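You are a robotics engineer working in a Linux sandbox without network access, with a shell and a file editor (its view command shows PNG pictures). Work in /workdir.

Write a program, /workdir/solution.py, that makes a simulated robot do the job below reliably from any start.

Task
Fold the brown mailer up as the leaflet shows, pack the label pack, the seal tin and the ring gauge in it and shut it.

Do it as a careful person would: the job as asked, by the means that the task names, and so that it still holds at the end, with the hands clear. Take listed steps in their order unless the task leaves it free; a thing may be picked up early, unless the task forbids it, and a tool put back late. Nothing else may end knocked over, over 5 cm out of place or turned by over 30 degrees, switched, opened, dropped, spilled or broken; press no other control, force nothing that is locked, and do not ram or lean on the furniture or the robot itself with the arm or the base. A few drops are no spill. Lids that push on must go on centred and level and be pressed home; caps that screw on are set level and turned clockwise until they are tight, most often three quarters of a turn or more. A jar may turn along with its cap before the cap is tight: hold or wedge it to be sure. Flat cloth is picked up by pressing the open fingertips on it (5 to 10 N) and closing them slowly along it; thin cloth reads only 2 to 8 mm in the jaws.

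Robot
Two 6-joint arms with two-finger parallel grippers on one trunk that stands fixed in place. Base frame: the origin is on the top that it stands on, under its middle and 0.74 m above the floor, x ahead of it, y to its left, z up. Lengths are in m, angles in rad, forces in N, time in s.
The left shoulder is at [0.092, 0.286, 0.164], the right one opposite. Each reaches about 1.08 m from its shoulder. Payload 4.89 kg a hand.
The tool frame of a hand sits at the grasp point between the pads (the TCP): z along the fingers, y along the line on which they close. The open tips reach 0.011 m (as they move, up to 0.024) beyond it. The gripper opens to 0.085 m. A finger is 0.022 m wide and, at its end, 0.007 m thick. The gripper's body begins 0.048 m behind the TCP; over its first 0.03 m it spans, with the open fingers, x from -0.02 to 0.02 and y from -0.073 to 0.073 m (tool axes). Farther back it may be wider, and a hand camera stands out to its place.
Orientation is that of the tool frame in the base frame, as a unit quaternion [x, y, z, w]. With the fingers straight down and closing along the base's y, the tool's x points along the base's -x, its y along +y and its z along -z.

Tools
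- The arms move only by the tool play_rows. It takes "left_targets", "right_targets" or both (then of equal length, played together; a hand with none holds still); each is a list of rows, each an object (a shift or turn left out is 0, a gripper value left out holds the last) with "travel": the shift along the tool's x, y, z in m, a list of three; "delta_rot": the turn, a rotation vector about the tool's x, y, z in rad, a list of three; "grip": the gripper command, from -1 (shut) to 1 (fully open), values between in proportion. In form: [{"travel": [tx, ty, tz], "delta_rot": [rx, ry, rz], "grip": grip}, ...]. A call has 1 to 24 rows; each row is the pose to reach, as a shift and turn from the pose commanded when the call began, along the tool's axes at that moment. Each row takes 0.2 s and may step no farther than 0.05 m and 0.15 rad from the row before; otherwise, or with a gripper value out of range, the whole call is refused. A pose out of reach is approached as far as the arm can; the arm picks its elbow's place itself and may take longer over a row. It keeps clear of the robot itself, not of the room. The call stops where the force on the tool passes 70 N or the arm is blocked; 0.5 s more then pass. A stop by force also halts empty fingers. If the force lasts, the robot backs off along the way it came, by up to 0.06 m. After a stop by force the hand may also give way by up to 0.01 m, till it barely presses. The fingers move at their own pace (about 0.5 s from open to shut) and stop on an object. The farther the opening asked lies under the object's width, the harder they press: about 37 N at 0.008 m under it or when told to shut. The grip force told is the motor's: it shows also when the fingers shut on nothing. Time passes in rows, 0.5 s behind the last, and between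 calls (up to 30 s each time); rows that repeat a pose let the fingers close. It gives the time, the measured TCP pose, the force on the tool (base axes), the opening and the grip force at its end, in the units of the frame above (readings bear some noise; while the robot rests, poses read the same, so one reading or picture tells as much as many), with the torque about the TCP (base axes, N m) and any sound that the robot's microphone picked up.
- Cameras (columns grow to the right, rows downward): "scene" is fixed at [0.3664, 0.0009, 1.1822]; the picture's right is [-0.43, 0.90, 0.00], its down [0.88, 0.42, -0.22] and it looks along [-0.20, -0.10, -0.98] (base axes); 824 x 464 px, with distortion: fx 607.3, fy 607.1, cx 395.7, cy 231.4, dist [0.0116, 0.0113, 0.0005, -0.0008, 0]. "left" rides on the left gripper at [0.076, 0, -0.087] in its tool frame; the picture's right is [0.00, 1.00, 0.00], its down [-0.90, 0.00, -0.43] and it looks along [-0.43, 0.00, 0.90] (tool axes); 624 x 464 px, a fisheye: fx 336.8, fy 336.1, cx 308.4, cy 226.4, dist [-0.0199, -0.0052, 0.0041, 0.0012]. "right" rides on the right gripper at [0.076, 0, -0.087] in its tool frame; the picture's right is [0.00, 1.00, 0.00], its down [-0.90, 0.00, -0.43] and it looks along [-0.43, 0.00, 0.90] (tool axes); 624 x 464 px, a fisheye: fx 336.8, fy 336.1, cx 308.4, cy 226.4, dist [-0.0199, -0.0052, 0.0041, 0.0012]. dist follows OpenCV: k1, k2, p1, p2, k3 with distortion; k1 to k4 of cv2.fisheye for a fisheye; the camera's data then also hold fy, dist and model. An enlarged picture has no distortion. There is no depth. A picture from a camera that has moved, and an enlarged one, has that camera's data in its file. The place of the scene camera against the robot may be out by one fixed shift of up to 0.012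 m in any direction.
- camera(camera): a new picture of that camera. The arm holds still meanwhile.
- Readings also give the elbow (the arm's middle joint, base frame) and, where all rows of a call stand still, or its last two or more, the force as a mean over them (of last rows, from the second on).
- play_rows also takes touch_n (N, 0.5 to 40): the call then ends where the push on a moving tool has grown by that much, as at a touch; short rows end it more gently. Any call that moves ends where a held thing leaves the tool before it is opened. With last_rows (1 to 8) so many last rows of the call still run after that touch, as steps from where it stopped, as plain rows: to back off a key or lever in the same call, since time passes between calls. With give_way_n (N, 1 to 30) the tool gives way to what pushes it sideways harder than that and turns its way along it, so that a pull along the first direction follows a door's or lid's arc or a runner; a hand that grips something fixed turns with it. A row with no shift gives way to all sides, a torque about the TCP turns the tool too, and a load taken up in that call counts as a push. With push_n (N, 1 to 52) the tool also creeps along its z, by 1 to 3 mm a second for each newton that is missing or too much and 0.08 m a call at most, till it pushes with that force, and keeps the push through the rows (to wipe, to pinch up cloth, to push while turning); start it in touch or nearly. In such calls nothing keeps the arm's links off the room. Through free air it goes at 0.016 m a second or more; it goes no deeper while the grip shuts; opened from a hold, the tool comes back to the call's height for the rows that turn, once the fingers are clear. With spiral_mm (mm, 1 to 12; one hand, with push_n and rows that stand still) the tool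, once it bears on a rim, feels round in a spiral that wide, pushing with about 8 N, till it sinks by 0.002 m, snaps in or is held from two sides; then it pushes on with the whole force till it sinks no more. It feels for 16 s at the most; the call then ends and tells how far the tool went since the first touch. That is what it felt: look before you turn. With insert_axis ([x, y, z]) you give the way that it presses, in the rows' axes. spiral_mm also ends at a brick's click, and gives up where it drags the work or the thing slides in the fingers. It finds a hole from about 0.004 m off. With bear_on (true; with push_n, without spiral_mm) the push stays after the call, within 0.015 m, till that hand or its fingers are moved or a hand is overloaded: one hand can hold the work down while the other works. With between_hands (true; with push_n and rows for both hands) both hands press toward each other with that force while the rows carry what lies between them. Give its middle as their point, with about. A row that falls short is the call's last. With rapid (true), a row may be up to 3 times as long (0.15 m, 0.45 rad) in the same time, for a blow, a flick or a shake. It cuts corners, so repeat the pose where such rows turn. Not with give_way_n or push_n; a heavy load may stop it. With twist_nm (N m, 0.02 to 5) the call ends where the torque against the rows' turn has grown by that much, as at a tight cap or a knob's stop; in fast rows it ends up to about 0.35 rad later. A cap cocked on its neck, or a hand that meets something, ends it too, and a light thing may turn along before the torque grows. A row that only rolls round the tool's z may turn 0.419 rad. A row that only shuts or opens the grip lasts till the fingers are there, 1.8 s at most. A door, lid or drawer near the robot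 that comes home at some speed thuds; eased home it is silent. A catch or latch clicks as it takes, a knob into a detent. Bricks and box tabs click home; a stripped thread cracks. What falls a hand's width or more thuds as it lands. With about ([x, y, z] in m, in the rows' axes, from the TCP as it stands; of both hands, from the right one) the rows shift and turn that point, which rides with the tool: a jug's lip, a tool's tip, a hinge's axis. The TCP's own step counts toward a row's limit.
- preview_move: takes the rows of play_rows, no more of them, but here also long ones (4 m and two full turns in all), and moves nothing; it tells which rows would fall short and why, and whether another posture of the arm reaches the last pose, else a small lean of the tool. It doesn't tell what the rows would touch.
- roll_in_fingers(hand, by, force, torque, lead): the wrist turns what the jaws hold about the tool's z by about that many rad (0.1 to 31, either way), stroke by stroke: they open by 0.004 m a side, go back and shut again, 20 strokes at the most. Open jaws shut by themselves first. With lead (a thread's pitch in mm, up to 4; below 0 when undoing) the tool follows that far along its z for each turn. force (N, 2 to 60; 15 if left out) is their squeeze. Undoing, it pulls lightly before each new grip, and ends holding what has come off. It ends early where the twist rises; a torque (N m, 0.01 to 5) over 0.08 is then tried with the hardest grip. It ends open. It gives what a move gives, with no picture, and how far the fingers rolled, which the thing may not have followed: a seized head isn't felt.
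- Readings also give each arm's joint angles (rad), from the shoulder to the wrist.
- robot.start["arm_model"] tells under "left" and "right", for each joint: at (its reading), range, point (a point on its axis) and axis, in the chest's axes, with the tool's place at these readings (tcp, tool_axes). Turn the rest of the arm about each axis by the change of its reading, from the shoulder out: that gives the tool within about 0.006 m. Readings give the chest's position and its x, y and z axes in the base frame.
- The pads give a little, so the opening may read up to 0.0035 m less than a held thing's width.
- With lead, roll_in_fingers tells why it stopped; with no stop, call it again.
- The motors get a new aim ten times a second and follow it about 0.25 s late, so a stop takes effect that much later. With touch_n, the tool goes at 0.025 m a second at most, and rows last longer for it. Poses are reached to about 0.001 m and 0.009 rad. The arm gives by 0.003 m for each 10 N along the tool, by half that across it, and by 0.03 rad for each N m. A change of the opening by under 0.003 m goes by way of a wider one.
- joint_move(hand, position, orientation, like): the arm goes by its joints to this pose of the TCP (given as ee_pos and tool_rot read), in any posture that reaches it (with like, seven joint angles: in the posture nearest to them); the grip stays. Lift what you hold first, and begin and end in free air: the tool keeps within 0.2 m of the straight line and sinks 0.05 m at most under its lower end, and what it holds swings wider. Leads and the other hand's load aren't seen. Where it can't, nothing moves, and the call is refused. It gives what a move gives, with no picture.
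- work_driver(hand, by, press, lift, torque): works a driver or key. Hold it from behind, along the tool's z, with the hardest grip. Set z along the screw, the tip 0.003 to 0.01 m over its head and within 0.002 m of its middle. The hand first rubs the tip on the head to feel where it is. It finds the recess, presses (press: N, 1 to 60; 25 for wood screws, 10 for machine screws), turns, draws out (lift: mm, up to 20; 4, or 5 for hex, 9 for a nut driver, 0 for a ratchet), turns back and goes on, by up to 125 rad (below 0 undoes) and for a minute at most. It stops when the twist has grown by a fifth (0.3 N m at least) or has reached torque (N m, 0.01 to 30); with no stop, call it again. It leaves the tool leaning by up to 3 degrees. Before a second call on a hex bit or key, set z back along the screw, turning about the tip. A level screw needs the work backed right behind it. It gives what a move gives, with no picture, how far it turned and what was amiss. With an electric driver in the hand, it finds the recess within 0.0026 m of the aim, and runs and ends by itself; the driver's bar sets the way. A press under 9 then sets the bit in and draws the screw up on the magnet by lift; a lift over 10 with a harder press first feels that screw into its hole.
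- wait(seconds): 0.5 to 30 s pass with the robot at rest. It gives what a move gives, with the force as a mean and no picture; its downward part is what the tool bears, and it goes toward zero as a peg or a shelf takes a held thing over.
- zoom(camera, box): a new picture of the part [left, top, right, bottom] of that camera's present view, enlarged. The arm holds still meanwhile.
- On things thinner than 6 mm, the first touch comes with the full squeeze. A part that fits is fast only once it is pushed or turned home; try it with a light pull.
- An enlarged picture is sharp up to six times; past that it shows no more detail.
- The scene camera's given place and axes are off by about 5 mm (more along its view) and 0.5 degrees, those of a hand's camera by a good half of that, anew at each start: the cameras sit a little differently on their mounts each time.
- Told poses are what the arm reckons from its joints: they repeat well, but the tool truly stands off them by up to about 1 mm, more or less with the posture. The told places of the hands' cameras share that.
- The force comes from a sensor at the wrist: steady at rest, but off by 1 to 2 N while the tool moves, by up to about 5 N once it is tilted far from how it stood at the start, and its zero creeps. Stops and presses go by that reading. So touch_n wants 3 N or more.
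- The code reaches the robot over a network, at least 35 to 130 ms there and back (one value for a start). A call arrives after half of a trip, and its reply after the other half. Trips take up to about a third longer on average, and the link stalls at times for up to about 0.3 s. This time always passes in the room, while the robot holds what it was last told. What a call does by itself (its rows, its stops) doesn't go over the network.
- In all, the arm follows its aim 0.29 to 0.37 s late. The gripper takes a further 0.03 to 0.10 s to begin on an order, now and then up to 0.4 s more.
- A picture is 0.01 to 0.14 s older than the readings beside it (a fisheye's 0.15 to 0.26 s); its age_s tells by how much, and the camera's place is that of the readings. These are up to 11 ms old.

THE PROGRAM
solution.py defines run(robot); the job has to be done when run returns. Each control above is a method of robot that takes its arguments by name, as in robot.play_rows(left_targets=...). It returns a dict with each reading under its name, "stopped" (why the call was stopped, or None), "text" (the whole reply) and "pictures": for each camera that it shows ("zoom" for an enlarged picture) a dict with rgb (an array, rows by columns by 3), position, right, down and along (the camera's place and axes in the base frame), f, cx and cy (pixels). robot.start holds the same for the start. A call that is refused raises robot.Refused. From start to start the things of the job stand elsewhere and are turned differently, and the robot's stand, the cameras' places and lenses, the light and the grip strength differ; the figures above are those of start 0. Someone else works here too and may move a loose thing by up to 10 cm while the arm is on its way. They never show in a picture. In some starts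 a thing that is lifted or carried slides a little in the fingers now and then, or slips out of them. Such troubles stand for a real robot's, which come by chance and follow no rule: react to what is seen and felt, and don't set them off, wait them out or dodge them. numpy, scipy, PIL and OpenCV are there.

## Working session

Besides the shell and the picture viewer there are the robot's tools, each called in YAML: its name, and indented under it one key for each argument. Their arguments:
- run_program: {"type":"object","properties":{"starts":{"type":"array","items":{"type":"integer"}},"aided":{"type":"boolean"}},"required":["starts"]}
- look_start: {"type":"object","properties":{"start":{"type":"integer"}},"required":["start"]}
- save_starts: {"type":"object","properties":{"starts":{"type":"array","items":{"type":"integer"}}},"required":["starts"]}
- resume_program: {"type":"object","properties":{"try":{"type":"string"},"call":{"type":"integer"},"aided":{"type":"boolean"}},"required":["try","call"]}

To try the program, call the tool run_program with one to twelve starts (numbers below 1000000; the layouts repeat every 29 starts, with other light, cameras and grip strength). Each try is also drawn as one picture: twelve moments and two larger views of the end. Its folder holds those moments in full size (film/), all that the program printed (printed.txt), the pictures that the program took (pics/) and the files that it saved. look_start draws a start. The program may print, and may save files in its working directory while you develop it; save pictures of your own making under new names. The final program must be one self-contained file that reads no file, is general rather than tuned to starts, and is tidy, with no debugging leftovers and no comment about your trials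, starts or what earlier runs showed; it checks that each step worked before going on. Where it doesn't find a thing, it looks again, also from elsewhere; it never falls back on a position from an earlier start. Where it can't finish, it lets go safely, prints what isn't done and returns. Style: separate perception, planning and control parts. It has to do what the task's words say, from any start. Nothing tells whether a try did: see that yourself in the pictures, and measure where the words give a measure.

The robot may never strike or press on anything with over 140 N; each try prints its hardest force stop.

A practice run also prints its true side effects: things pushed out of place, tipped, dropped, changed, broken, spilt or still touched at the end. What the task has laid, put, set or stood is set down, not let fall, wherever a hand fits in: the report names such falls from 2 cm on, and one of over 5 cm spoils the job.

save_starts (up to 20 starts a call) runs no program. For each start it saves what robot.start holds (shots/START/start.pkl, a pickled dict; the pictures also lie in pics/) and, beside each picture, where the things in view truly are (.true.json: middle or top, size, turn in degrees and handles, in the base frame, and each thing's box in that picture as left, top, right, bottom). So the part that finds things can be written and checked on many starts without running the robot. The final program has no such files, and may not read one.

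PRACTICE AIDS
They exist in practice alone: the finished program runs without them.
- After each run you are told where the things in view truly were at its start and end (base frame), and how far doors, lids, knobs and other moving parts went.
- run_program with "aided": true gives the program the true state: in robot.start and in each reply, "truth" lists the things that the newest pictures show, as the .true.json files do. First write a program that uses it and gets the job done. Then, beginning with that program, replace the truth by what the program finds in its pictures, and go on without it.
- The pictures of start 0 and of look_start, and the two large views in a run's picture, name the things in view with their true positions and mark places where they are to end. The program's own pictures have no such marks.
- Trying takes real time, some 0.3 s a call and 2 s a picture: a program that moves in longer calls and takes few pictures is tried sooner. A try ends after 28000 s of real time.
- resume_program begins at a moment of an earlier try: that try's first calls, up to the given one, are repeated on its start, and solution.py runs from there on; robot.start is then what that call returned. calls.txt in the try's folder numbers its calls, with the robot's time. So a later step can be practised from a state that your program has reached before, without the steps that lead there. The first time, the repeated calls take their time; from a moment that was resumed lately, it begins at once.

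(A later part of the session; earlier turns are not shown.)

```bash
cd /workdir && cat src/e_job.py
```

```text
# ======================================================================================
# The job
# ======================================================================================

OVERFOLD = 146  # from here a crease springs back to about a right angle
Hold = namedtuple('Hold', 'hand at part box newtons unloaded')  # a hand presses the mailer on the table


class Job:
    card_room = 2  # what the card must keep clear of the robot's stand and the leaflet

    def __init__(self, robot):
        self.world = World()
        self.arms = Arms(robot, self.world)
        self.eyes = Eyes(robot, self.arms, self.world)
        self.holding = None
        self.pinching = set()
        self.rolled = set()   # the hands that have felt their side wall rolled over
        self.fallen = set()   # the things that have slipped and not been set down since
        self.posts = {}       # for each hand, where it last stood to watch the mailer, and the mailer's place then
        self.home = None      # where most of the work is done
        self.place = None     # where the mailer should be for the step at hand

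    # ---- getting about and looking ----

    def free_hands(self):
        busy = self.pinching | ({self.holding.hand} if self.holding else set())
        return [hand for hand in HANDS if hand not in busy]

    def make_room(self, hand, poses, scenes=()):
        """Swing the other arm aside, if it is idle and near this hand's way or the card in the scenes to come."""
        idle = OTHER[hand]
        if idle in self.free_hands():
            spots = np.array([self.arms.aim[idle], *swung_aside(idle)])
            costs = np.max([pose_costs(scene.passing(hand, poses), idle, spots, self.world.opening[idle])
                            for scene in (self.world, *scenes)], 0)
            best = np.argmin(costs + 0.1 * np.arange(len(spots)))
            if best:
                self.arms.travel(idle, spots[best])

    def go(self, hand, goal, opening=None):
        """Take a hand through free air to a pose; if there is no way, the other arm tries making one."""
        world, idle = self.world, OTHER[hand]
        with contextlib.suppress(Blocked):
            return self.arms.travel(hand, goal, opening)
        for aside in swung_aside(idle)[::-1] if idle in self.free_hands() and idle not in world.loads else ():
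            with contextlib.suppress(Blocked):
                if np.isfinite(pose_costs(world.passing(hand, [goal]), idle, aside, world.opening[idle])[0]):
                    plan_travel(world.passing(idle, [aside]), hand, goal, world.opening[hand])
                    self.arms.travel(idle, aside)
                    break
        self.arms.travel(hand, goal, opening)

    def view(self, hand, *viewpoint):
        at = plan_view(self.world, hand, *viewpoint)
        self.make_room(hand, [at])
        self.go(hand, at, MAX_OPENING)
        return self.eyes.shoot(hand)

    def withdraw(self, hand):
        """Take a hand out of the way, to where its camera sees the mailer from the front and the side."""
        world, arms = self.world, self.arms
        if hand not in self.posts or apart(self.posts[hand][1], world.box)[0] > 40:
            middle = apply(world.box, (0, 20, 65))
            self.posts[hand] = plan_view(world, hand, middle, 58 * MIRROR[hand][1], 47, 390), world.box
        if max(apart(arms.aim[hand], self.posts[hand][0])) > 0.05:
            self.go(hand, self.posts[hand][0], MAX_OPENING)

    def withdraw_all(self):
        """Withdraw the free hands; one may have to wait for the other."""
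        for hand in sorted(self.free_hands(), key=lambda hand: self.arms.aim[hand][1, 3] * MIRROR[hand][1]) * 2:
            with contextlib.suppress(Failed):
                self.withdraw(hand)

    def look(self, *creases):
        """Measure where the mailer is and how far these creases are folded.
        If the pictures do not fit, look from elsewhere too, and doubt every crease."""
        world, eyes = self.world, self.eyes
        self.withdraw_all()
        if not eyes.track([eyes.shoot(hand) for hand in self.free_hands()], creases):
            self.let_go()
            self.withdraw_all()
            views = [eyes.shoot(hand) for hand in HANDS]
            for hand in HANDS:
                with contextlib.suppress(Failed):
                    views.append(self.view(hand, apply(world.box, (0, 20, 50)), 25 * MIRROR[hand][1], 62, 440))
                    self.withdraw(hand)
            if not eyes.track(views, [name for name in list(PANELS)[1:] if 'top' not in name and 'inner' not in name]):
                raise Failed('the mailer is not seen lying on the table as it should')
        if self.holding and apart(self.holding.box, world.box)[0] > 12:
            self.let_go()

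    def survey(self):
        """Find the table's edge, the mailer and the things, and learn how the cameras sit."""
        world, eyes, views = self.world, self.eyes, []
        for hand in HANDS:
            self.arms.settle(hand)
            self.arms.nudge(hand, 100 * UP, 150)
        for spot, heading in (((190, 330, 0), 15), ((220, 100, 0), 45)):
            views += [self.view(hand, spot * MIRROR[hand], heading * MIRROR[hand][1], 68, 500) for hand in HANDS]
            eyes.find_table_edge(views)
            if eyes.find_mailer(views):
                break
        else:
            raise Failed('the mailer is nowhere to be seen')
        middle, close = apply(world.box, (0, 50, 0)), []
        for hand in HANDS:
            sign = MIRROR[hand][1]
            for heading, height, distance, roll in ((20, 62, 440, 0), (45, 68, 430, 130)):
                close.append(self.view(hand, middle, heading * sign, height, distance, roll * sign))
            self.withdraw(hand)
            close.append(eyes.shoot(hand))
        if not eyes.calibrate(close):
            self.look()
        eyes.find_things(views + close, list(SIZES))
        for name in SIZES:
            if name not in world.things:
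                self.search(name)

    def search(self, name, near=None):
        """Look for a thing: where it was last, then all over the table."""
        world = self.world
        world.things.pop(name, None)
        spots = [(x, y * sign, 0) for x, y in ((170, 520), (60, 200), (260, 250)) for sign in (1, -1)]
        for spot in ([] if near is None else [near * (1, 1, 0), world.box[:3, 3]]) + spots:
            hand = 'left' if spot[1] > 0 else 'right'
            self.withdraw_all()
            try:
                view = self.view(hand, np.array(spot, float), -20 * MIRROR[hand][1], 62, 340)
            except Failed:
                continue
            self.eyes.find_things([view], [name])
            if name in world.things:
                return
        raise Failed(f'the {name} is nowhere to be seen')

    def where(self, name):
        """A thing's place; it is looked for if it has been lost from sight."""
        if name not in self.world.things:
            self.search(name)
        return self.world.things[name][:3, 3]

    # ---- skills ----

    def press_on(self, hand, at, opening, newtons):
        """Bring the fingertips down on the card with a force; returns what the hand felt before."""
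        arms = self.arms
        self.go(hand, shifted(at, 14 * UP), opening)
        unloaded = arms.force(hand)
        arms.move(hand, [shifted(at, 3 * UP)], 40)
        arms.move(hand, [shifted(at, -4 * UP)], 10, stay=2)
        arms.push(hand, -UP, newtons, unloaded)
        return unloaded

    def hold(self, hand, at, part, newtons=28):
        """Press the mailer on the table with the shut fingertips."""
        self.make_room(hand, [at, shifted(at, 40 * UP)])
        self.holding = Hold(hand, at, part, self.world.box, newtons, self.press_on(hand, at, 0, newtons))

    def let_go(self):
        if self.holding:
            (hand, at, *_), self.holding = self.holding, None
            self.arms.move(hand, [shifted(at, 2 * UP), shifted(at, 16 * UP)], 50)

    def holds(self, hand, part):
        """Whether this hand holds this part already, and if so, see that it still presses.
        Any other hold is given up."""
        if self.holding and (self.holding.hand, self.holding.part) != (hand, part):
            other = self.holding.hand
            self.let_go()
            if other != hand:
                self.withdraw(other)
        if self.holding:
            self.arms.push(hand, -UP, self.holding.newtons - 3, self.holding.unloaded)
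        return bool(self.holding)

    def hold_side(self, hand, scenes, with_other=False):
        if not self.holds(hand, 'side'):
            sign = self.world.sign(hand)
            to_edge = self.world.table_edge - apply(self.world.box, (182 * sign, 0, 0))[0]
            spot = 182 * sign, np.clip(42 - to_edge, 8, 38)
            self.hold(hand, plan_hold(hand, spot, (10 * sign, -20), scenes, with_other), 'side')

    def hold_rim(self, hand, poses):
        """Hold the box by a side wall, clear of the poses that the other hand will go through."""
        self.hold(hand, plan_rim_hold(self.world.passing(OTHER[hand], poses), hand), 'rim', 26)

    def straddle(self, hand, poses, opening):
        """Bring the open fingers to the first of the poses that the hand is to go through."""
        before = shifted(poses[0], -58 * poses[0][:3, 2])
        self.make_room(hand, [before, *poses])
        self.go(hand, before, opening)
        self.pinching.add(hand)
        self.arms.move(hand, poses[:1], 80)

    def pinch(self, hand, poses, opening=36):
        self.straddle(hand, poses, opening)
        self.arms.grip(hand, 0)
        self.check_pinch(hand)

    def check_card(self, scenes):
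        least = min(self.card_room, card_slack(self.world) - 1)
        if any(card_slack(scene) < least for scene in scenes):
            raise Blocked('the card has no room')

    def take_front(self, hand, spots, scenes=()):
        """Pinch the front wall and slide the mailer to its place by it. Returns the hand's poses in further scenes."""
        way = self.world.sliding(self.place)
        self.check_card([*way, *scenes])
        poses = plan_pinch(hand, 'front wall', [*way, *scenes], spots, bool(self.holding))
        self.make_room(hand, poses, [*way, *scenes])
        self.pinch(hand, poses)
        self.let_go()
        self.lead(hand, [shifted(at, 0.5 * UP) for at in poses[1:len(way)]], 70)
        self.world.put_box(self.place); self.log('slid')
        return poses[len(way):]

    def check_pinch(self, hand):
        if not 1.2 < self.world.opening[hand] < 6:
            raise Failed(f'the {hand} hand does not have the card')

    def lead(self, hand, poses, speed=60):
        """Move the card that a hand pinches, and see that it stays in the fingers."""
        self.arms.move(hand, poses, speed)
        self.check_pinch(hand)

    def unpinch(self, hand):
        self.pinching.discard(hand)
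        self.arms.grip(hand, max(30, self.world.opening[hand] + 12))
        self.arms.nudge(hand, -68 * self.arms.aim[hand][:3, 2], 120)

    def back_off(self):
        """After a mishap: open pinches and draw low hands back; a hand that holds the mailer down stays."""
        arms = self.arms
        for hand in self.free_hands() + list(self.pinching):
            with contextlib.suppress(Failed):
                if hand in self.pinching:
                    self.unpinch(hand)
                elif arms.aim[hand][2, 3] < 230:
                    if self.world.opening[hand] > 2:
                        arms.grip(hand, min(self.world.opening[hand] + 20, MAX_OPENING))
                    arms.move(hand, [shifted(arms.aim[hand], 15 * UP - 30 * arms.aim[hand][:3, 2])], 50)
        if self.holding and self.holding.part in ('rim', 'back'):
            self.let_go()

    def feel_table(self, hand, at):
        """How far off the arm's height is at a pose just over the table; 0 if the table ends before it."""
        arms = self.arms
        arms.move(hand, [shifted(at, 2 * UP)], 40, stay=1)
        unloaded, sag = arms.force(hand), arms.aim[hand][2, 3] - arms.pose(hand)[2, 3]
        arms.move(hand, [shifted(at, -UP * (TIP_CLEAR + 1.2))], 4, stay=2)
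        if arms.press(hand, -UP, 2.0, unloaded, 1.5) is None:
            return 0.0
        return sag + arms.pose(hand)[2, 3] + TIP_CLEAR - at[2, 3]

    def lift_edge(self, hand, poses, folds, inward, overhangs):
        """Take a flat flap up by its edge. On the table the fingertip has only 2 mm of the edge and soon slips,
        so it just starts the crease, and then takes the edge again where that now stands off the table."""
        arms = self.arms
        before = shifted(poses[0], -9 * inward)
        arms.travel(hand, shifted(before, 14 * UP), 0)
        unloaded = arms.force(hand)
        low = UP * (-9 if overhangs else self.feel_table(hand, before)); self.log('table', low[2])
        arms.move(hand, [shifted(before, low + 0.3 * UP), shifted(poses[0], low + inward)], 14, stay=2)
        bite = 1 + arms.push(hand, inward, 12 if overhangs else 15, unloaded); self.log('edge', round(bite, 1))
        if not overhangs:
            start = [shifted(at, low + inward * bite) for at, fold in zip(poses, folds) if 0 < fold < 32]
            arms.move(hand, start, 60); self.log('start')
            arms.move(hand, [shifted(before, UP * (start[-1][2, 3] - before[2, 3])), shifted(before, 6 * UP)], 70); self.log('drop')
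            low += 1.5 * UP
            arms.move(hand, [shifted(before, low), shifted(poses[0], low + bite * inward)], 25)
            bite += arms.push(hand, inward, 12, unloaded); self.log('edge', round(bite, 1))
        arms.move(hand, [shifted(at, inward * bite * np.interp(fold, (25, 60), (1, 0))
                                 + UP * np.interp(fold, (0, 15, 30, 60), (low[2], min(low[2], -3), -5, 0)))
                         for at, fold in zip(poses[1:], folds[1:])], 50); self.log('lifted')

    def stroke(self, hand, approach, push, retreat, stay, newtons=0, sway=()):
        """Push a flap through the keys, and on downwards till it resists with some force;
        keep it there for a while, so that the crease sets, and let it spring back."""
        arms = self.arms
        poses = plan_stroke(self.world, hand, [approach._replace(touching=())] + push + retreat, sway=sway)[1]
        arms.travel(hand, poses[0], 0)
        arms.move(hand, poses[1:1 + len(push)], 55, stay=2)
        if newtons:
            unloaded = arms.force(hand) - 2.5 * UP
            arms.nudge(hand, -6 * UP, 10, stay=2)
            for _ in range(2):
                arms.press(hand, -UP, newtons, unloaded, 5)
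                arms.wait(stay / 2)
        else:
            arms.wait(stay)
        self.log('over')
        arms.move(hand, poses[1 + len(push):], 70)

    def overfold(self, hand, crease, spot, top, stay, sway=()):
        """Fold a small flap far over, pushing at spot(angle), so that it springs back to a right angle."""
        world, start, rest = self.world, self.world.angles[crease], rest_angle(top)
< truncated lines 299-461 >
...:
        world, holder = self.world, OTHER[worker]
        self.pinch(holder, plan_pinch(holder, 'tuck flap', [world], (30, 45)), 60)
        self.overfold(worker, f'{world.side(worker)} lid wing', lambda _: (126 * world.sign(worker), 186), 152, 8)
        self.unpinch(holder)

    def fold_tuck(self, hand):
        """Crease the tuck flap only so far that it will still press on the front wall and keep the lid shut."""
        world, arms = self.world, self.arms
        folds = np.linspace(world.angles['tuck flap'], 104, 9)
        poses = plan_pinch(hand, 'tuck flap', world.sweep('tuck flap', folds), (20, 40), False)
        self.hold_rim(OTHER[hand], poses)
        self.pinch(hand, poses, 50)
        arms.move(hand, poses[1:], 60)
        arms.wait(8); self.log('tucked')
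        arms.move(hand, [at for at, fold in zip(poses, folds) if fold > 60][::-1], 60)
        world.angles['tuck flap'] = 60
        self.unpinch(hand)
        self.let_go()

    def shut(self, hand):
        world, arms = self.world, self.arms
        keys = shut_keys(world, world.sign(hand))
        poses = plan_stroke(world, hand, keys, with_other=False)[1]
        self.hold_rim(OTHER[hand], poses)
        arms.travel(hand, shifted(poses[0], -30 * poses[0][:3, 2]), keys[0].opening)
        stops = [(at, key.opening) for at, key in zip(poses, keys)]
        arms.move(hand, stops[:2], 30, stay=1); self.log('astride')
        arms.move(hand, stops[2:5], 30, stay=1); self.log('36')
        arms.move(hand, stops[5:8], 30, stay=1); self.log('swung')
        arms.move(hand, stops[8:11], 30); self.log('entered')
        arms.move(hand, stops[11:], 30, stay=1); self.log('home')
        arms.wait(15)
        world.angles.update({'lid': 90, 'tuck flap': 90})
        arms.nudge(hand, 40 * UP, 40)
        self.let_go()

    def press_lid(self, hand):
        world = self.world
        keys = [push_key(world, 'lid', angle, (0, 190), gap) for angle, gap in ((74, 12), (78, 0), (86, 0), (93, 0))]
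        self.stroke(hand, keys[0], keys[1:], keys[:1], 20)

    def is_shut(self):
        for hand in HANDS:
            with contextlib.suppress(Failed):
                middle = apply(self.world.box, (0, -20, 70))
                return self.eyes.sees_shut(self.view(hand, middle, 68 * MIRROR[hand][1], 20, 320, 180))
        return False

    # ---- carrying ----

    def choose(self, planner, name, *more):
        """The best plan of either hand for moving a thing; the other arm is swung aside if it has to be."""
        world = self.world
        self.withdraw_all()
        options = [(planner(world, hand, name, *more), None) for hand in HANDS]
        if min(plan.cost for plan, _ in options) > 8:
            options += [(planner(world.passing(OTHER[hand], [at]), hand, name, *more), at)
                        for hand in HANDS for at in swung_aside(OTHER[hand])]
        plan, aside = min(options, key=lambda option: option[0].cost + 2 * (option[1] is not None))
        if np.isinf(plan.cost):
            raise Blocked(f'no hand can move the {name}')
        if aside is not None:
            self.arms.travel(OTHER[plan.hand], aside)
        return plan

    def approach(self, name, targets):
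        """Bring a hand over a thing, and make sure from there that it still lies where it did."""
        world, arms = self.world, self.arms
        carry = self.choose(plan_carry, name, targets)
        for _ in range(4):
            lay = world.things[name]
            self.go(carry.hand, shifted(carry.pick, 45 * UP), pick_opening(name))
            if not self.eyes.locate(self.eyes.shoot(carry.hand), name):
                self.search(name, lay[:3, 3])
                carry = self.choose(plan_carry, name, targets)
            elif apart(lay, world.things[name])[0] < 10 and apart(lay, world.things[name])[1] < 0.15:
                return carry._replace(pick=world.things[name] @ np.linalg.inv(lay) @ carry.pick)
            else:
                carry = plan_carry(world, carry.hand, name, targets)
                if carry.cost > 12:
                    carry = self.choose(plan_carry, name, targets)
        raise Failed(f'the {name} does not stay where it is seen')

    def follow_box(self, hand, at):
        """With a thing over the box, see that the box is still there; if not, go along with it."""
        expected = self.world.box
        seen = self.eyes.track([self.eyes.shoot(each) for each in HANDS], ())
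        if seen and way_length(expected, self.world.box) > 5:
            at = self.world.box @ np.linalg.inv(expected) @ at
            self.go(hand, above(at, 55))
        return at

    def set_down(self, hand, name, at, grasp):
        world, arms = self.world, self.arms
        self.go(hand, above(at, 55))
        if world.is_inside(at):
            at = self.follow_box(hand, at)
        arms.move(hand, [above(at, 25), shifted(at, 9 * UP)], 50, stay=2)
        unloaded = arms.force(hand)
        arms.move(hand, [shifted(at, UP)], 12, stay=2)
        arms.press(hand, -UP, 2.5, unloaded, 20); self.log('felt')
        del world.loads[hand]
        world.things[name] = at @ np.linalg.inv(grasp)
        self.fallen.discard(name)
        arms.grip(hand, pick_opening(name))
        arms.move(hand, [shifted(at, 15 * UP), above(at, 55)], 70)

    def carry(self, name, targets):
        """Take a thing to one of the targets, and see where it has come to lie."""
        world, arms = self.world, self.arms
        self.where(name)
        _, hand, pick, place, grasp = self.approach(name, targets)
        arms.move(hand, [shifted(pick, 45 * UP), pick], 60, stay=1)
        arms.grip(hand, 0); self.log('grip', hand, world.opening[hand])
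        if abs(world.opening[hand] - SIZES[name][1]) > 4:
            arms.grip(hand, pick_opening(name))
            raise Failed(f'the fingers missed the {name}')
        rise, spheres = 60 if world.is_packed(name) else 30, thing_spheres(name)
        world.loads[hand] = np.column_stack([apply(np.linalg.inv(grasp), spheres[:, :3]), spheres[:, 3] + 6])
        del world.things[name]
        try:
            arms.move(hand, [above(pick, rise)], 80)
            self.set_down(hand, name, place, grasp)
        except Slipped as trouble:
            print(trouble)
            del world.loads[hand]
            self.fallen.add(name)
            return self.search(name, arms.pose(hand)[:3, 3])
        except Failed:
            if hand in world.loads:
                self.set_down(hand, name, pick, grasp)
            raise
        if not self.eyes.locate(self.eyes.shoot(hand), name):
            self.search(name, place[:3, 3])

    def put_aside(self, name, places):
        """Take a thing to a free spot; if no hand can grasp it where it lies, push it into the open."""
        lay = self.where(name)
        try:
            self.carry(name, free_spots(self.world, name, places))
        except Blocked:
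            self.search(name, lay)
            _, hand, poses = self.choose(plan_shove, name)
            self.go(hand, poses[0], 0)
            self.arms.move(hand, poses[1:], 25)
            self.search(name, poses[-1][:3, 3])

    # ---- the whole ----

    def achieve(self, what, is_done, step, hands, creases=(), tries=6):
        """Try a step, with each of the hands in turn, till a look shows that it has worked."""
        for hand in (hands * tries)[:tries]:
            if is_done():
                return
            try:
                step(hand)
            except Failed as trouble:
                print(f'{what}: {trouble}')
                self.back_off()
            self.look(*creases)
        if not is_done():
            raise Failed(f'{what} did not work')

    def with_room(self, step, hands):
        """The step for the hands that have room for it; once none has, the mailer is taken to where one has."""
        usable, tried = list(hands * 2)[:2], []

        def attempt(hand):
            if not usable:
                tried.append(self.world.box)
                usable.append(self.find_room(step, hands, tried))
            hand = hand if hand in usable else usable[0]
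            try:
                step(self, hand)
            except Blocked:
                usable.remove(hand)
                raise
        return attempt

    def find_room(self, step, hands, tried):
        """Take the mailer to the nearest new place where a hand could do a step, and return that hand."""
        world = self.world
        if world.angles['front wall'] < 40:
            yaws = [yaw_of(world.box)]
        else:
            yaws = range(0, 360, 15) if world.angles['back wall'] < 60 else (75, 90, 105)
        for place in roomy_places(world, 20, yaws):
            for hand in hands if min(way_length(place, other) for other in tried) > 30 else ():
                try:
                    step(Rehearsal(self, place), hand)
                except Failed:
                    continue
                self.log('station', place[:2, 3], round(yaw_of(place)), hand)
                tried.append(place)
                self.bring(place, (hand, OTHER[hand]))
                return hand
        raise Failed('there is no room for it anywhere on the table')

    def fold(self, crease, least, step, hands, also=()):
        self.achieve(f'folding the {crease}', lambda: self.world.angles[crease] > least,
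                     self.with_room(step, hands), hands, (crease, *also))

    def clear_way(self, places):
        for name in in_the_way(self.world, places):
            self.achieve(f'moving the {name} aside',
                         lambda: name in self.world.things and name not in in_the_way(self.world, places),
                         lambda _: self.put_aside(name, [*places, self.home]), HANDS)

    def is_in_place(self):
        """Whether the mailer is where it should be; a flat blank stays turned as the dragging has left it."""
        world, (distance, angle) = self.world, apart(self.world.box, self.place)
        return (distance < 18 and (angle < 0.08 or world.angles['front wall'] < 40)
                and world.box[0, 3] < world.table_edge - 17)

    def bring(self, place, hands):
        """Take the mailer to a place; while it is flat, there is nothing to pinch it by."""
        world, self.place = self.world, place
        if self.is_in_place():
            return
        route, is_flat = [place], world.angles['front wall'] < 40
        if is_steady(world):
            self.let_go()
            self.withdraw_all()
            route = route if is_flat else plan_route(world, place); self.log('route', *[np.append(at[:2, 3], yaw_of(at)).round() for at in route])
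            self.clear_way([world.box, *route])
        for self.place in route:
            self.achieve('sliding the mailer', self.is_in_place, self.drag if is_flat else self.slide, hands, tries=12)

    def fold_ears(self, hands):
        for hand, end in itertools.product(hands, ('back', 'front')):
            self.fold(f'{self.world.side(hand)} {end} ear', 80, lambda job, worker: job.fold_ear(worker, end), (hand,),
                      [f'{end} wall'])

    def lock_side(self, hand):
        world, self.arms.clicks = self.world, 0
        outer, top, inner = family(f'{world.side(hand)} outer wall')

        def is_rolled():
            return hand in self.rolled and world.angles[outer] > 80
        self.fold(outer, 14, Job.start_side, (OTHER[hand],), ['front wall', 'back wall'])
        step = self.with_room(lambda job, _: job.seat_side(hand) if is_rolled() else job.roll_side(hand), (hand,))
        self.achieve(f'locking the {outer}', lambda: is_rolled() and self.arms.clicks >= 2, step, (hand,),
                     [outer, 'back wall', 'lid'])
        ears = f'{world.side(hand)} front ear', f'{world.side(hand)} back ear'
        world.angles.update({outer: 90, top: 81, inner: 99, **dict.fromkeys(ears, 90)})
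        world.locked.update((outer, top, inner, *ears))

    def raise_walls(self):
        world = self.world
        *ahead, self.home = plan_places(world); self.log('places', self.home[:2, 3])
        if ahead:
            self.clear_way([world.box, *ahead, self.home])
        hands = HANDS if world.box[1, 3] < 0 else HANDS[::-1]
        self.fold('front wall', 45, Job.start_front, hands)
        self.place = ahead[0] if ahead else world.box
        hands = HANDS if self.place[1, 3] < 0 else HANDS[::-1]
        self.fold('back wall', 14, Job.start_back, hands, ['front wall'])
        hands = (OTHER[self.holding.hand], self.holding.hand) if self.holding else hands
        self.fold('back wall', 72, Job.overfold_back, hands)
        self.bring(self.home, hands)
        self.fold('front wall', 76, Job.overfold_front, hands)
        self.fold_ears(hands)
        self.let_go()
        self.look('front wall', 'back wall')
        self.place = self.home
        for hand in hands:
            self.lock_side(hand)
        self.bring(self.home, hands)

    def pack(self, name, layer):
        """The things go into one pile in the middle, where neither the wings nor the tuck flap come."""
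        world = self.world

        def is_done():
            return world.is_packed(name) and name not in self.fallen and all(abs(
                apply(np.linalg.inv(world.box), world.things[name][:3, 3])[:2] - (0, 3)) < (16, 8 + 8 * bool(layer)))

        def step(_):
            try:
                self.carry(name, world.box @ pose([turn(UP, 90), turn(UP, 270)], (0, 3, CARD + layer * THING_HEIGHT)))
            except Blocked:  # no grasp suits both places, so the thing goes to a handier one first
                self.put_aside(name, [world.box] * 2)
        self.achieve(f'packing the {name}', is_done, step, HANDS)

    def close(self):
        world = self.world
        for hand in HANDS:
            self.fold(f'{world.side(hand)} lid wing', 83, Job.fold_wing, (hand,), ['lid'])
        self.fold('tuck flap', 48, Job.fold_tuck, HANDS[::-1], ['lid'])
        step = self.with_room(lambda job, hand: job.press_lid(hand) if world.angles['lid'] > 74 else job.shut(hand),
                              HANDS[::-1])
        self.achieve('shutting the lid', lambda: world.angles['lid'] > 74 and self.is_shut(), step, HANDS[::-1],
                     ['lid', 'tuck flap'])


class Rehearsal(Job):
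    """The job in thought, with the mailer at some place, to see whether there is room for a step."""
    card_room = 10

    def __init__(self, job, place):
        self.world = copy.deepcopy(cleared(job.world, [place, place]))
        self.arms = ImaginedArms(job.arms, self.world)
        self.holding, self.pinching, self.rolled, self.posts, self.place = None, set(), set(), {}, place
        self.world.put_box(place)
        for hand in HANDS:
            self.arms.play(hand, [(swung_aside(hand)[0], MAX_OPENING)])

    def look(self, *creases):
        self.withdraw_all()

    def check_pinch(self, hand):
        pass

    def drive_home(self, hand):
        self.unpinch(hand)
```

```bash
cd /workdir && cat src/c_plan.py && cat runs/055_start1000/printed.txt | cut -c1-250 | tail -40
```

```text
# ======================================================================================
# Planning
# ======================================================================================

ROOMY = 6.0  # more slack than this is no better
ASIDE = np.radians([(pan, 8, 78, 86, 90, 0) for pan in (0, -25, -50, -75, -100, 20)])  # an idle arm's joint angles
# One pose of a stroke: the tool's rotations to choose from (box frame), the TCP's place and an extra
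# cost for each, the opening, the creases' angles then, and the panels that the fingers may touch.
Key = namedtuple('Key', 'rotations places cost opening angles touching')


def segment_gaps(a, b, c, d):
    """Distances between the segments a-b and c-d."""
    def dot(p, q):
        return np.einsum('...i,...i', p, q)
    u, v, w = b - a, d - c, a - c
    uu, uv, vv, uw, vw = dot(u, u), dot(u, v), dot(v, v), dot(u, w), dot(v, w)
    s = np.clip((uv * vw - vv * uw) / np.maximum(uu * vv - uv * uv, 1e-6), 0, 1)
    t = np.clip((uv * s + vw) / np.maximum(vv, 1e-6), 0, 1)
    s = np.clip((uv * t - uw) / np.maximum(uu, 1e-6), 0, 1)
    return np.linalg.norm(w + s[..., None] * u - t[..., None] * v, axis=-1)


def capsule_gap(mine, theirs):
    gaps = segment_gaps(mine[0][:, :, None], mine[1][:, :, None], theirs[0][:, None], theirs[1][:, None])
    return (gaps - mine[2][:, None] - theirs[2]).min((1, 2))


def gap_to_arm(mine, hand, joints, opening, links=None):
    """How far an arm's capsules are from (the first links of) another arm in all of some postures."""
    starts, ends, radii = arm_capsules(arm_points(hand, joints), opening)
    radii[1:4] += 15  # the robot keeps farther from an upper arm than from a hand
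    return capsule_gap(mine, (starts[:, :links].reshape(1, -1, 3), ends[:, :links].reshape(1, -1, 3),
                              np.tile(radii[:links], len(starts))))


def robot_slack(world, hand, points, opening, with_other, passing):
    """Room to spare between an arm and the rest of the robot. In passing, an arm needs little room from itself.
    Without the other arm as it stands, there is still its shoulder when it has swung aside."""
    starts, ends, radii = mine = arm_capsules(points, opening)
    (i, j), other = OWN_PAIRS, OTHER[hand]
    own = segment_gaps(starts[:, i], ends[:, i], starts[:, j], ends[:, j]) - radii[i] - radii[j]
    if with_other:
        theirs = gap_to_arm(mine, other, world.joints[other], world.opening[other])
    else:
        theirs = np.max([gap_to_arm(mine, other, joints, 0, 3) for joints in ASIDE[-2:]], 0) - 6
    return np.min([(own.min(1) - 44) * (10 if passing else 1), (capsule_gap(mine, MAST) - 10) / 2,
                   (theirs - 20) / 2], 0)


def card_gaps(box, angles, centres, within, spared):
    """How far points are from the card, where that is less than within; spared(panel) tells which points to skip."""
    gaps = np.full(centres.shape[:-1], np.inf, np.float32)
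    for name, frame in panel_frames(angles).items():
        back = np.linalg.inv(box @ frame).astype(np.float32)
        off = abs(centres @ back[2, :3] + (back[2, 3] - np.float32(CARD / 2)))
        near = np.nonzero((off < within) & ~spared(name))
        normals, offsets = EDGES[name]
        beside = (normals @ back[:2, :3] @ centres[near].T + (normals @ back[:2, 3] - offsets)[:, None]).max(0)
        gaps[near] = np.minimum(gaps[near], np.hypot(np.maximum(beside, 0), off[near]) - CARD / 2)
    return gaps


def room_slack(world, hand, points, opening, angles, touching):
    """Room to spare between an arm and the card, the table, the leaflet, the arms' feet and the loose things."""
    spheres = world.hand_with_load(hand, opening)
    from_tip = tip_reach(opening) - spheres[:, 2]
    axes = np.stack([points['x'], points['y'], points['z']], 1)
    links = [points['wrist2'], (points['wrist2'] + points['wrist3']) / 2, (points['wrist1'] + points['wrist2']) / 2]
    links += [points['wrist1'] - back * points['fore'] for back in range(0, 390, 55)]
    inner = [points['shoulder'] + rise * points['upper'] for rise in range(0, 430, 70)]
    inner += [points['shoulder'] + aside * points['side'] for aside in (-15, 50)]
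    centres = np.concatenate([spheres[:, :3] @ axes + points['tcp'][:, None], np.stack(links + inner, 1)], 1)
    centres = centres.astype(np.float32)
    from_tip = np.append(from_tip, [300] * len(links + inner))
    reach = np.append(spheres[:, 3], [48] * len(links) + [55] * len(inner)) + np.clip(0.1 * from_tip - 4, -2, 8)
    fingers = from_tip < (75 if 'deep' in touching else 40)
    over_table = (centres[..., 0] < world.table_edge + 15 + reach) & ~(fingers & ('table' in touching))
    from_foot = np.hypot(centres[..., 0] - SHOULDER[0], abs(centres[..., 1]) - SHOULDER[1]) - FOOT_ROOM
    from_foot[:, -len(inner):] = np.inf
    gaps = np.minimum(np.where(over_table, centres[..., 2], np.inf), world.from_leaflet(centres))
    gaps = np.minimum(gaps, np.maximum(from_foot, centres[..., 2] - SHOULDER[2]))
    for name, thing in world.things.items():
        length, width = SIZES[name]
        off = (centres[..., :2] - thing[:2, 3]) @ thing[:2, :2]
        beside = (np.linalg.norm(off, axis=-1) - width / 2 if length == width
                  else (abs(off) - (length / 2, width / 2)).max(-1))
        gap = np.hypot(np.maximum(beside, 0), np.maximum(centres[..., 2] - thing[2, 3] - THING_HEIGHT, 0))
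        gaps = np.minimum(gaps, np.where(fingers & (name in touching), np.inf, gap))
    if world.box is not None:
        gaps = np.minimum(gaps, card_gaps(world.box, angles, centres, (reach + 27).astype(np.float32),
                                          lambda panel: fingers & (panel in touching)))
    return np.minimum((gaps - reach).min(1), 25)


def card_slack(world):
    """Room to spare between the card and the robot's stand or the leaflet. 
    Flat card slides under the stand, and may nudge the leaflet."""
    rim = on_panels(placed_panels(world.box, world.angles), RIM_PANEL, RIM_PLACE)
    flat = {name: rim[RIM_PANEL == number, 2].max() < 12 for number, name in enumerate(PANELS)}
    gaps = card_gaps(world.box, world.angles, KEEP_OUT[:, :3], KEEP_OUT[:, 3] + 27, flat.get)
    return min((gaps - KEEP_OUT[:, 3]).min(), (world.from_leaflet(rim) + 45 * (rim[:, 2] < 12)).min())


def slack(world, hand, joints, opening, angles=None, touching=(), with_other=True, passing=False):
    """Room to spare for rows of joint angles; below 0 is too near."""
    if len(joints) > 500:
        return np.concatenate([slack(world, hand, part, opening, angles, touching, with_other, passing)
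                               for part in np.array_split(joints, 1 + len(joints) // 400)])
    points = arm_points(hand, joints)
    room = robot_slack(world, hand, points, opening, with_other, passing)
    free = room > 0
    if free.any():
        points = {name: value[free] for name, value in points.items()}
        room[free] = np.minimum(room[free], room_slack(world, hand, points, opening, angles or world.angles, touching))
    return room


def leaning(leans, rolls):
    """Rotations of a downward tool: its wrist leans towards each (X, Y), its x axis points at each roll."""
    rotations = [turn((-y, x, 0), 1) @ turn(UP, roll) for x, y in leans for roll in rolls]
    return np.array(rotations) @ np.diag([1.0, -1, -1])


LEANS = [(x, y) for x in range(-70, 71, 10) for y in range(-70, 71, 10) if np.hypot(x, y) < 73]
ANY_WAY = leaning(LEANS, range(0, 360, 15))


def lean_cost(rotations, lean, weight):
    """Grows as the tool's axis strays from the given lean; weight is the cost at about 30 degrees."""
    return weight * 7.5 * (1 - rotations[:, :, 2] @ leaning([lean], [0])[0][:, 2])


def tip_places(rotations, point, normal, gap=0.0):
    """TCP places at which the shut fingertips stand by gap off a surface, their middle over point."""
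    depth = -np.einsum('i,nij,kj->nk', normal, rotations, SHUT_TIP - (0, 0, 24)).min(1)
    return point + (depth + gap)[:, None] * normal - 24 * rotations[:, :, 2]


def plan_stroke(world, hand, keys, with_other=True, sway=()):
    """The cheapest smooth chain of poses through the keys: its cost and the poses in the base frame.
    There must be room also if the back wall, and the lid with it, sways to these angles."""
    best, last, layers = np.zeros(1), world.joints[hand][None], []
    for number, key in enumerate(keys):
        poses = world.box @ pose(key.rotations, key.places)
        joints, room = joints_for(hand, poses)
        chosen = np.flatnonzero((room > 0.04) & (key.cost < 30))
        total, came_from = key.cost + 100 * np.clip(0.25 - room, 0, None) ** 2, np.zeros(len(poses), int)
        for part in np.array_split(chosen, 1 + len(chosen) // 200):
            moves = (joints[part] ** 2).sum(1)[:, None] + (last ** 2).sum(1) - 2 * joints[part] @ last.T
            if layers:
                alike = poses[part, :3, :3].reshape(-1, 9) @ layers[-1][0][:, :3, :3].reshape(-1, 9).T
                steps = best + 25 * moves + 1e6 * ((moves > 1.5) | (alike < 1 + 2 * np.cos(np.radians(19))))
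            else:
                steps = best + 0.3 * moves
            total[part] += steps.min(1)
            came_from[part] = steps.argmin(1)
        chosen = chosen[total[chosen] < 1e5]
        spare = np.full(len(chosen), np.inf)
        for swayed in [{}] + [{'back wall': angle} for angle in sway]:
            if len(chosen):
                spare = np.minimum(spare, slack(world, hand, joints[chosen], key.opening,
                                                {**world.angles, **key.angles, **swayed}, key.touching, with_other))
                chosen, spare = chosen[spare > 0], spare[spare > 0]
        if not len(chosen):
            raise Blocked(f'the {hand} hand has no room at pose {number + 1} of {len(keys)}')
        best, last = total[chosen] + 0.3 * np.clip(ROOMY - spare, 0, None) ** 2, joints[chosen]
        layers.append((poses[chosen], came_from[chosen]))
    index, chain = best.argmin(), []
    for poses, came_from in reversed(layers):
        chain.insert(0, poses[index])
        index = came_from[index]
    return best.min(), chain


def plan_fixed(hand, key, panel, scenes, with_other=True):
    """The best of a key's poses for a hand that stays with a panel through the scenes (worlds).
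    Returns its cost and its pose in each scene."""
    on_panel = np.linalg.inv(panel_frames(scenes[0].angles)[panel]) @ pose(key.rotations, key.places)
    chosen, cost, last = np.argsort(key.cost), np.array(key.cost, float), None
    for scene in scenes:
        joints, room = joints_for(hand, scene.frame(panel) @ on_panel[chosen])
        moves = ((joints - (scene.joints[hand] if last is None else last)) ** 2).sum(1)
        cost[chosen] += 100 * np.clip(0.25 - room, 0, None) ** 2 + (0.3 * moves if last is None else 0)
        usable = np.flatnonzero((room > 0.04) & ((moves < 4) | (last is None)))[:2000]
        spare = slack(scene, hand, joints[usable], key.opening, None, key.touching, with_other)
        cost[chosen[usable]] += 0.3 * np.clip(ROOMY - spare, 0, None) ** 2
        chosen, last = chosen[usable[spare > 0]], joints[usable[spare > 0]]
        if not len(chosen):
            raise Blocked(f'the {hand} hand has no room at the {panel}')
    best = chosen[cost[chosen].argmin()]
    return cost[best], [scene.frame(panel) @ on_panel[best] for scene in scenes]


def pose_costs(world, hand, poses, opening, touching=(), with_other=True):
    """For each pose, a cost that grows as room gets scarce; infinite where there is none."""
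    joints, room = joints_for(hand, poses)
    spare = np.full(len(joints), -1.0)
    if (room > 0.04).any():
        spare[room > 0.04] = slack(world, hand, joints[room > 0.04], opening, None, touching, with_other)
    cost = 100 * np.clip(0.25 - room, 0, None) ** 2 + 0.3 * np.clip(ROOMY - spare, 0, None) ** 2
    return np.where(spare > 0, cost, np.inf)


def cheapest_route(costs, is_free, what):
    """The cheapest legs from stop 0 to stop 1. A leg is tested only once it lies on the cheapest route."""
    tested = set()
    for _ in range(400):
        before, route = dijkstra(costs, indices=0, return_predecessors=True)[1], [1]
        while route[0] > 0:
            route.insert(0, before[route[0]])
        if route[0] < 0:
            break
        legs = list(zip(route, route[1:]))
        if tested.issuperset(legs):
            return legs
        for i, j in legs:
            if (i, j) not in tested and not is_free(i, j):
                costs[i, j] = costs[j, i] = 0
        tested.update(legs)
    raise Blocked(f'{what} finds no way')


def plan_travel(world, hand, goal, opening):
    """A way through free air from where the arm is to a pose: legs of (poses, slack along them)."""
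    start = tool_poses(hand, world.joints[hand])[0]
    random = np.random.default_rng(0)
    stops = [start, goal]
    for end in (start, goal):
        stops += [shifted(end, UP * rise - end[:3, 2] * back)
                  for rise in (0, 25, 70, 150, 260) for back in (0, 25, 70, 150) if rise or back]
        stops += [shifted(end, random.normal(0, spread, 3) + UP * spread / 2) for spread in (18, 30, 70) * 25]
    for share in random.random(80):
        stop = between(start, goal, share)
        stops.append(pose(turn(random.normal(0, 1, 3), 15) @ stop[:3, :3],
                          stop[:3, 3] + random.normal((80, 0, 140), 90)))
    joints, room = joints_for(hand, np.array(stops))
    joints[0] = world.joints[hand]
    spare = slack(world, hand, joints, opening, passing=True)
    usable = np.flatnonzero(((room > 0.04) & (spare > 3)) | (np.arange(len(stops)) < 2))
    joints, spare, places = joints[usable], spare[usable], np.array(stops)[usable, :3, 3]
    lengths = (np.linalg.norm(places[:, None] - places, axis=-1)
               + 120 * np.linalg.norm(joints[:, None] - joints, axis=-1))
    costs, legs = lengths + 60, {}

    def is_free(i, j):
        shares = np.linspace(0, 1, int(lengths[i, j] / 6) + 2)
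        along = joints[i] + shares[:, None] * (joints[j] - joints[i])
        room = slack(world, hand, along, opening, passing=True)
        # Keep well clear, except close to an end that is itself tight.
        wanted = np.minimum(min(spare[i], 8) - 0.7 + 0.06 * lengths[i, j] * shares,
                            min(spare[j], 8) - 0.7 + 0.06 * lengths[i, j] * (1 - shares))
        legs[i, j] = tool_poses(hand, along), room
        if (room >= np.minimum(wanted, 8)).all():
            return True
        # Legs that pass the same spot are likely to fail too.
        spot = legs[i, j][0][room.argmin(), :3, 3]
        costs[:] += (costs > 0) * 120 * np.exp(-(segment_gaps(places[:, None], places, spot, spot) / 35) ** 2)
        return False
    return [legs[leg] for leg in cheapest_route(costs, is_free, f'the {hand} hand')]
folding the front wall: the card has no room
folding the front wall: the card has no room
a thing slipped out of the right hand
folding the front wall: the card has no room
sliding the mailer: the right hand has no room at the floor
folding the back wall: the card has no room
folding the back wall: the card has no room
sliding the mailer: the right hand has no room at the front wall
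sliding the mailer: the right hand has no room at the front wall
folding the back wall: the right hand has no room at pose 1 of 15
sliding the mailer: the right hand has no room at the front wall
sliding the mailer: the left arm fell short of its way
sliding the mailer: the right hand has no room at the front wall
sliding the mailer: the left arm fell short of its way
sliding the mailer: the right hand has no room at the front wall
sliding the mailer: the left hand has no room at the front wall
sliding the mailer: the right hand has no room at the front wall
sliding the mailer: the left hand has no room at the front wall
sliding the mailer: the right hand has no room at the front wall
sliding the mailer: the left hand has no room at the front wall
sliding the mailer: the right hand has no room at the front wall
sliding the mailer: the left hand has no room at the front wall
Giving up: sliding the mailer did not work. Not done: fold the mailer up; pack the label pack; pack the seal tin; pack the ring gauge; shut the mailer
```

```bash
cd /workdir && sed -n 295,465p src/e_job.py
```

```text
    def overfold(self, hand, crease, spot, top, stay, sway=()):
        """Fold a small flap far over, pushing at spot(angle), so that it springs back to a right angle."""
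        world, start, rest = self.world, self.world.angles[crease], rest_angle(top)

        def key(angle, gap=0.0):
            return push_key(world, crease, angle, spot(angle), gap)
        self.stroke(hand, key(start, 14), [key(a) for a in np.linspace(start, top, int((top - start) / 12) + 2)],
                    [key(a) for a in np.linspace(top, rest, 5)[1:]] + [key(rest - 5, 12)], stay, 0, sway)
        world.angles[crease] = rest

    # ---- folding ----

    def start_front(self, worker, top=135):
        world, arms, holder, crease = self.world, self.arms, OTHER[worker], 'front wall'
        sign = world.sign(worker)
        self.check_card(world.sweep(crease, (15, 30, 45, 60, 90)))
        if not self.holds(holder, 'floor'):
            self.hold(holder, plan_hold(holder, (0, 25), (-15 * sign, 25), world.sweep(crease, (0, top))), 'floor')
        self.look()
        if not self.holding:
            raise Failed('the mailer has been moved')
        spot, folds = (30 * sign, -106), (0, 8, 18, 28, 38, 48, 60)
        lift = lift_keys(world, crease, (spot[0], -123), (0, -1), folds)
        push = [push_key(world, crease, a, spot) for a in np.linspace(72, top, 6)]
        back = [push_key(world, crease, a, spot, gap) for a, gap in ((110, 0), (90, 0), (72, 0), (62, 12))]
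        poses = plan_stroke(world, worker, lift + push + back)[1]
        overhangs = min(apply(world.box, (spot[0] + x, -123, 0))[0] for x in (-13, 13)) > world.table_edge + 8
        self.lift_edge(worker, poses[:len(lift)], folds, world.along((0, 1, 0)), overhangs)
        arms.move(worker, poses[len(lift):], 55)
        world.angles[crease] = rest_angle(top, held=False)
        self.let_go()

    def start_back(self, worker, tilt=66):
        """Slide the mailer to its place and start the back crease: one hand keeps the back wall flat
        while the other tips the floor up."""
        world, arms, holder = self.world, self.arms, OTHER[worker]
        there = world.imagine(self.place)
        front, rest, sign = world.angles['front wall'], rest_angle(tilt), there.sign(worker)
        self.check_card(there.sweep('back wall', np.linspace(8, OVERFOLD, 24)))
        self.let_go()
        scenes = [there.tipped('back wall', a, {'front wall': front - 0.3 * a}) for a in np.linspace(0, tilt, 7)]
        poses = self.take_front(worker, (60, 45), scenes)
        at = plan_hold(holder, (-55 * sign, 104), (-20 * sign, 10), [world.passing(worker, poses)], True)
        ways = np.array([(-130, 0, 100), (-90, 0, 130), (-90, 60, 130), (0, 50, 170)]) * (sign, 1, 1)
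        away = plan_retreat(holder, shifted(at, 16 * UP), map(world.along, ways), scenes[3].passing(worker, poses[3:4]),
                            world.imagine(angles={'back wall': rest}).passing(worker, poses[:4]))
        self.hold(holder, at, 'back')
        self.lead(worker, poses[1:])
        arms.wait(4); self.log('tipped', world.opening[worker])
        self.lead(worker, poses[-2:2:-1])
        self.let_go()
        arms.move(holder, [away], 120)
        self.lead(worker, poses[2::-1]); self.log('down')
        world.angles['back wall'] = rest - 3
        beside = world.passing(worker, [poses[0], shifted(poses[0], -68 * poses[0][:3, 2])])
        self.hold_side(holder, beside.sweep('back wall', (rest, 90, 120, OVERFOLD)), True)
        self.unpinch(worker)

    def overfold_back(self, worker):
        world, crease = self.world, 'back wall'
        start, sign = world.angles[crease], world.sign(worker)
        self.check_card(world.sweep(crease, np.linspace(start, OVERFOLD, 20)))
        self.hold_side(OTHER[worker], world.sweep(crease, (start, 90, 120, OVERFOLD)))

        def at_edge(angle, gap=0.0, overlap=16):
            return edge_key(world, crease, angle, (99 * sign, 223), gap, overlap)

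        def on_face(angle, x, y, gap=0.0):
            return push_key(world, crease, angle, (x * sign, y), gap)
        self.stroke(worker, at_edge(start, 18, 32),
                    [at_edge(a, 0, overlap) for a, overlap in zip(np.linspace(start, 92, 6), (26, 20, 16, 16, 16, 16))]
                    + [on_face(104, 85, 195), on_face(116, 60, 145), on_face(127, 40, 112), on_face(137, 40, 113)],
                    [on_face(135, 40, 110), on_face(115, 50, 125), on_face(100, 60, 150), on_face(84, 70, 180, 14)],
                    10, 10)
        world.angles[crease] = rest_angle(OVERFOLD)

    def overfold_front(self, worker):
        world, crease = self.world, 'front wall'
        start, spot = world.angles[crease], (20 * world.sign(worker), -110)
        self.hold_side(OTHER[worker], world.sweep(crease, (start, OVERFOLD)))
        self.stroke(worker, push_key(world, crease, start - 4, spot, 12),
                    [push_key(world, crease, a, spot) for a in np.linspace(start, 137, 8)],
                    [push_key(world, crease, a, spot, gap)
                     for a, gap in ((135, 0), (118, 0), (100, 0), (82, 0), (78, 12))], 10, 10)
        world.angles[crease] = rest_angle(OVERFOLD)

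    def slide(self, hand):
        self.holds(OTHER[hand], 'side')
        self.take_front(hand, (30, 45))
        self.unpinch(hand)

    def drag(self, hand):
        """Pull the flat blank some way to its place under the open fingertips, which it follows only in part."""
        world, arms = self.world, self.arms
        goal = between(world.box, self.place, min(1, 55 / way_length(world.box, self.place)))
        start, end = plan_drag(world, hand, goal)
        self.make_room(hand, [start, end])
        self.press_on(hand, start, MAX_OPENING, 16); self.log('pressed')
        arms.move(hand, [shifted(end, arms.aim[hand][:3, 3] - start[:3, 3])], 35, stay=1); self.log('dragged')
        world.box = goal
        arms.nudge(hand, 25 * UP, 50)

    def fold_ear(self, worker, end):
        """The push ends low on the ear, where it bends the ear's wall out least."""
        world, y = self.world, 1 if end == 'back' else -1
        self.hold_side(OTHER[worker], [world])
        self.overfold(worker, f'{world.side(worker)} {end} ear',
                      lambda angle: (131 * world.sign(worker), y * np.interp(angle, (40, 90), (80, 69))), 154, 6,
                      (84, 91) if end == 'back' else ())

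    def start_side(self, hand, tilt=56):
        """Start the crease of the far side wall by tipping the box sideways on it."""
        world, arms = self.world, self.arms
        self.holds(hand, None)
        crease, tilts = f'{world.side(OTHER[hand])} outer wall', np.linspace(0, tilt, 6)
        upright = world.imagine(self.place, {'front wall': 89})
        poses = self.take_front(hand, (-45, -30, 30, 45), [upright.tipped(crease, a) for a in tilts])
        poses = [shifted(at, UP * a / 18) for at, a in zip(poses, tilts)]
        self.lead(hand, poses)
        arms.wait(4); self.log('tipped', world.opening[hand])
        self.lead(hand, poses[-2::-1])
        world.angles.update({'front wall': 86, crease: rest_angle(tilt) - 4})
        self.unpinch(hand)

    def roll_side(self, worker):
        """Roll a side wall over its ears, while the other hand keeps the back wall upright."""
        world, arms, holder = self.world, self.arms, OTHER[worker]
        upright = world.imagine(angles={'back wall': 91, 'lid': 0, 'tuck flap': 0})
        keys = roll_keys(upright, world.side(worker))
        poses = plan_stroke(upright, worker, keys, False, [95])[1]
        held, found = plan_pinch(holder, 'tuck flap', [upright.passing(worker, poses), world], (0, 20, 40))
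        self.pinch(holder, [found, held], 76)
        arms.move(holder, [between(found, held, 0.5), held], 40, stay=1)
        world.angles.update(upright.angles); self.log('upright')
        arms.travel(worker, poses[0], keys[0].opening)
        stops = [(at, key.opening) for at, key in zip(poses, keys)]
        arms.move(worker, stops[1:-5], 45); self.log('rolling')
        self.pinching.add(worker)
        arms.move(worker, stops[-5:], 30, stay=1); self.log('rolled')
        world.angles.update(keys[-1].angles)
        self.drive_home(worker)
        self.unpinch(holder)

    def drive_home(self, hand):
        """Squeeze a rolled wall, which brings its tabs over the slots, and press it down till both click."""
        world, arms = self.world, self.arms
        arms.grip(hand, 0); self.log('pinch', world.opening[hand])
        if world.opening[hand] > 13:
            arms.nudge(hand, 5 * UP, 8, stay=2); self.log('up', world.opening[hand])
        if not 7 < world.opening[hand] < 13:
            raise Failed('the side wall is not rolled over')
        self.rolled.add(hand)
        for newtons, most in ((20, 20), (30, 10), (38, 8), (46, 8), (54, 8)):
            if arms.clicks >= 2 or arms.press(hand, -UP, newtons, np.zeros(3), most) is None:
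                break
            self.log('down')
        self.unpinch(hand)

    def seat_side(self, hand):
        """Take a wall that is rolled but not locked once more."""
        keys = roll_keys(self.world, self.world.side(hand))[-1:]
        at = plan_stroke(self.world, hand, keys, with_other=False)[1][0]
        self.straddle(hand, [at], 30)
        self.drive_home(hand)

    def fold_wing(self, worker):
        world, holder = self.world, OTHER[worker]
        self.pinch(holder, plan_pinch(holder, 'tuck flap', [world], (30, 45)), 60)
        self.overfold(worker, f'{world.side(worker)} lid wing', lambda _: (126 * world.sign(worker), 186), 152, 8)
        self.unpinch(holder)
```

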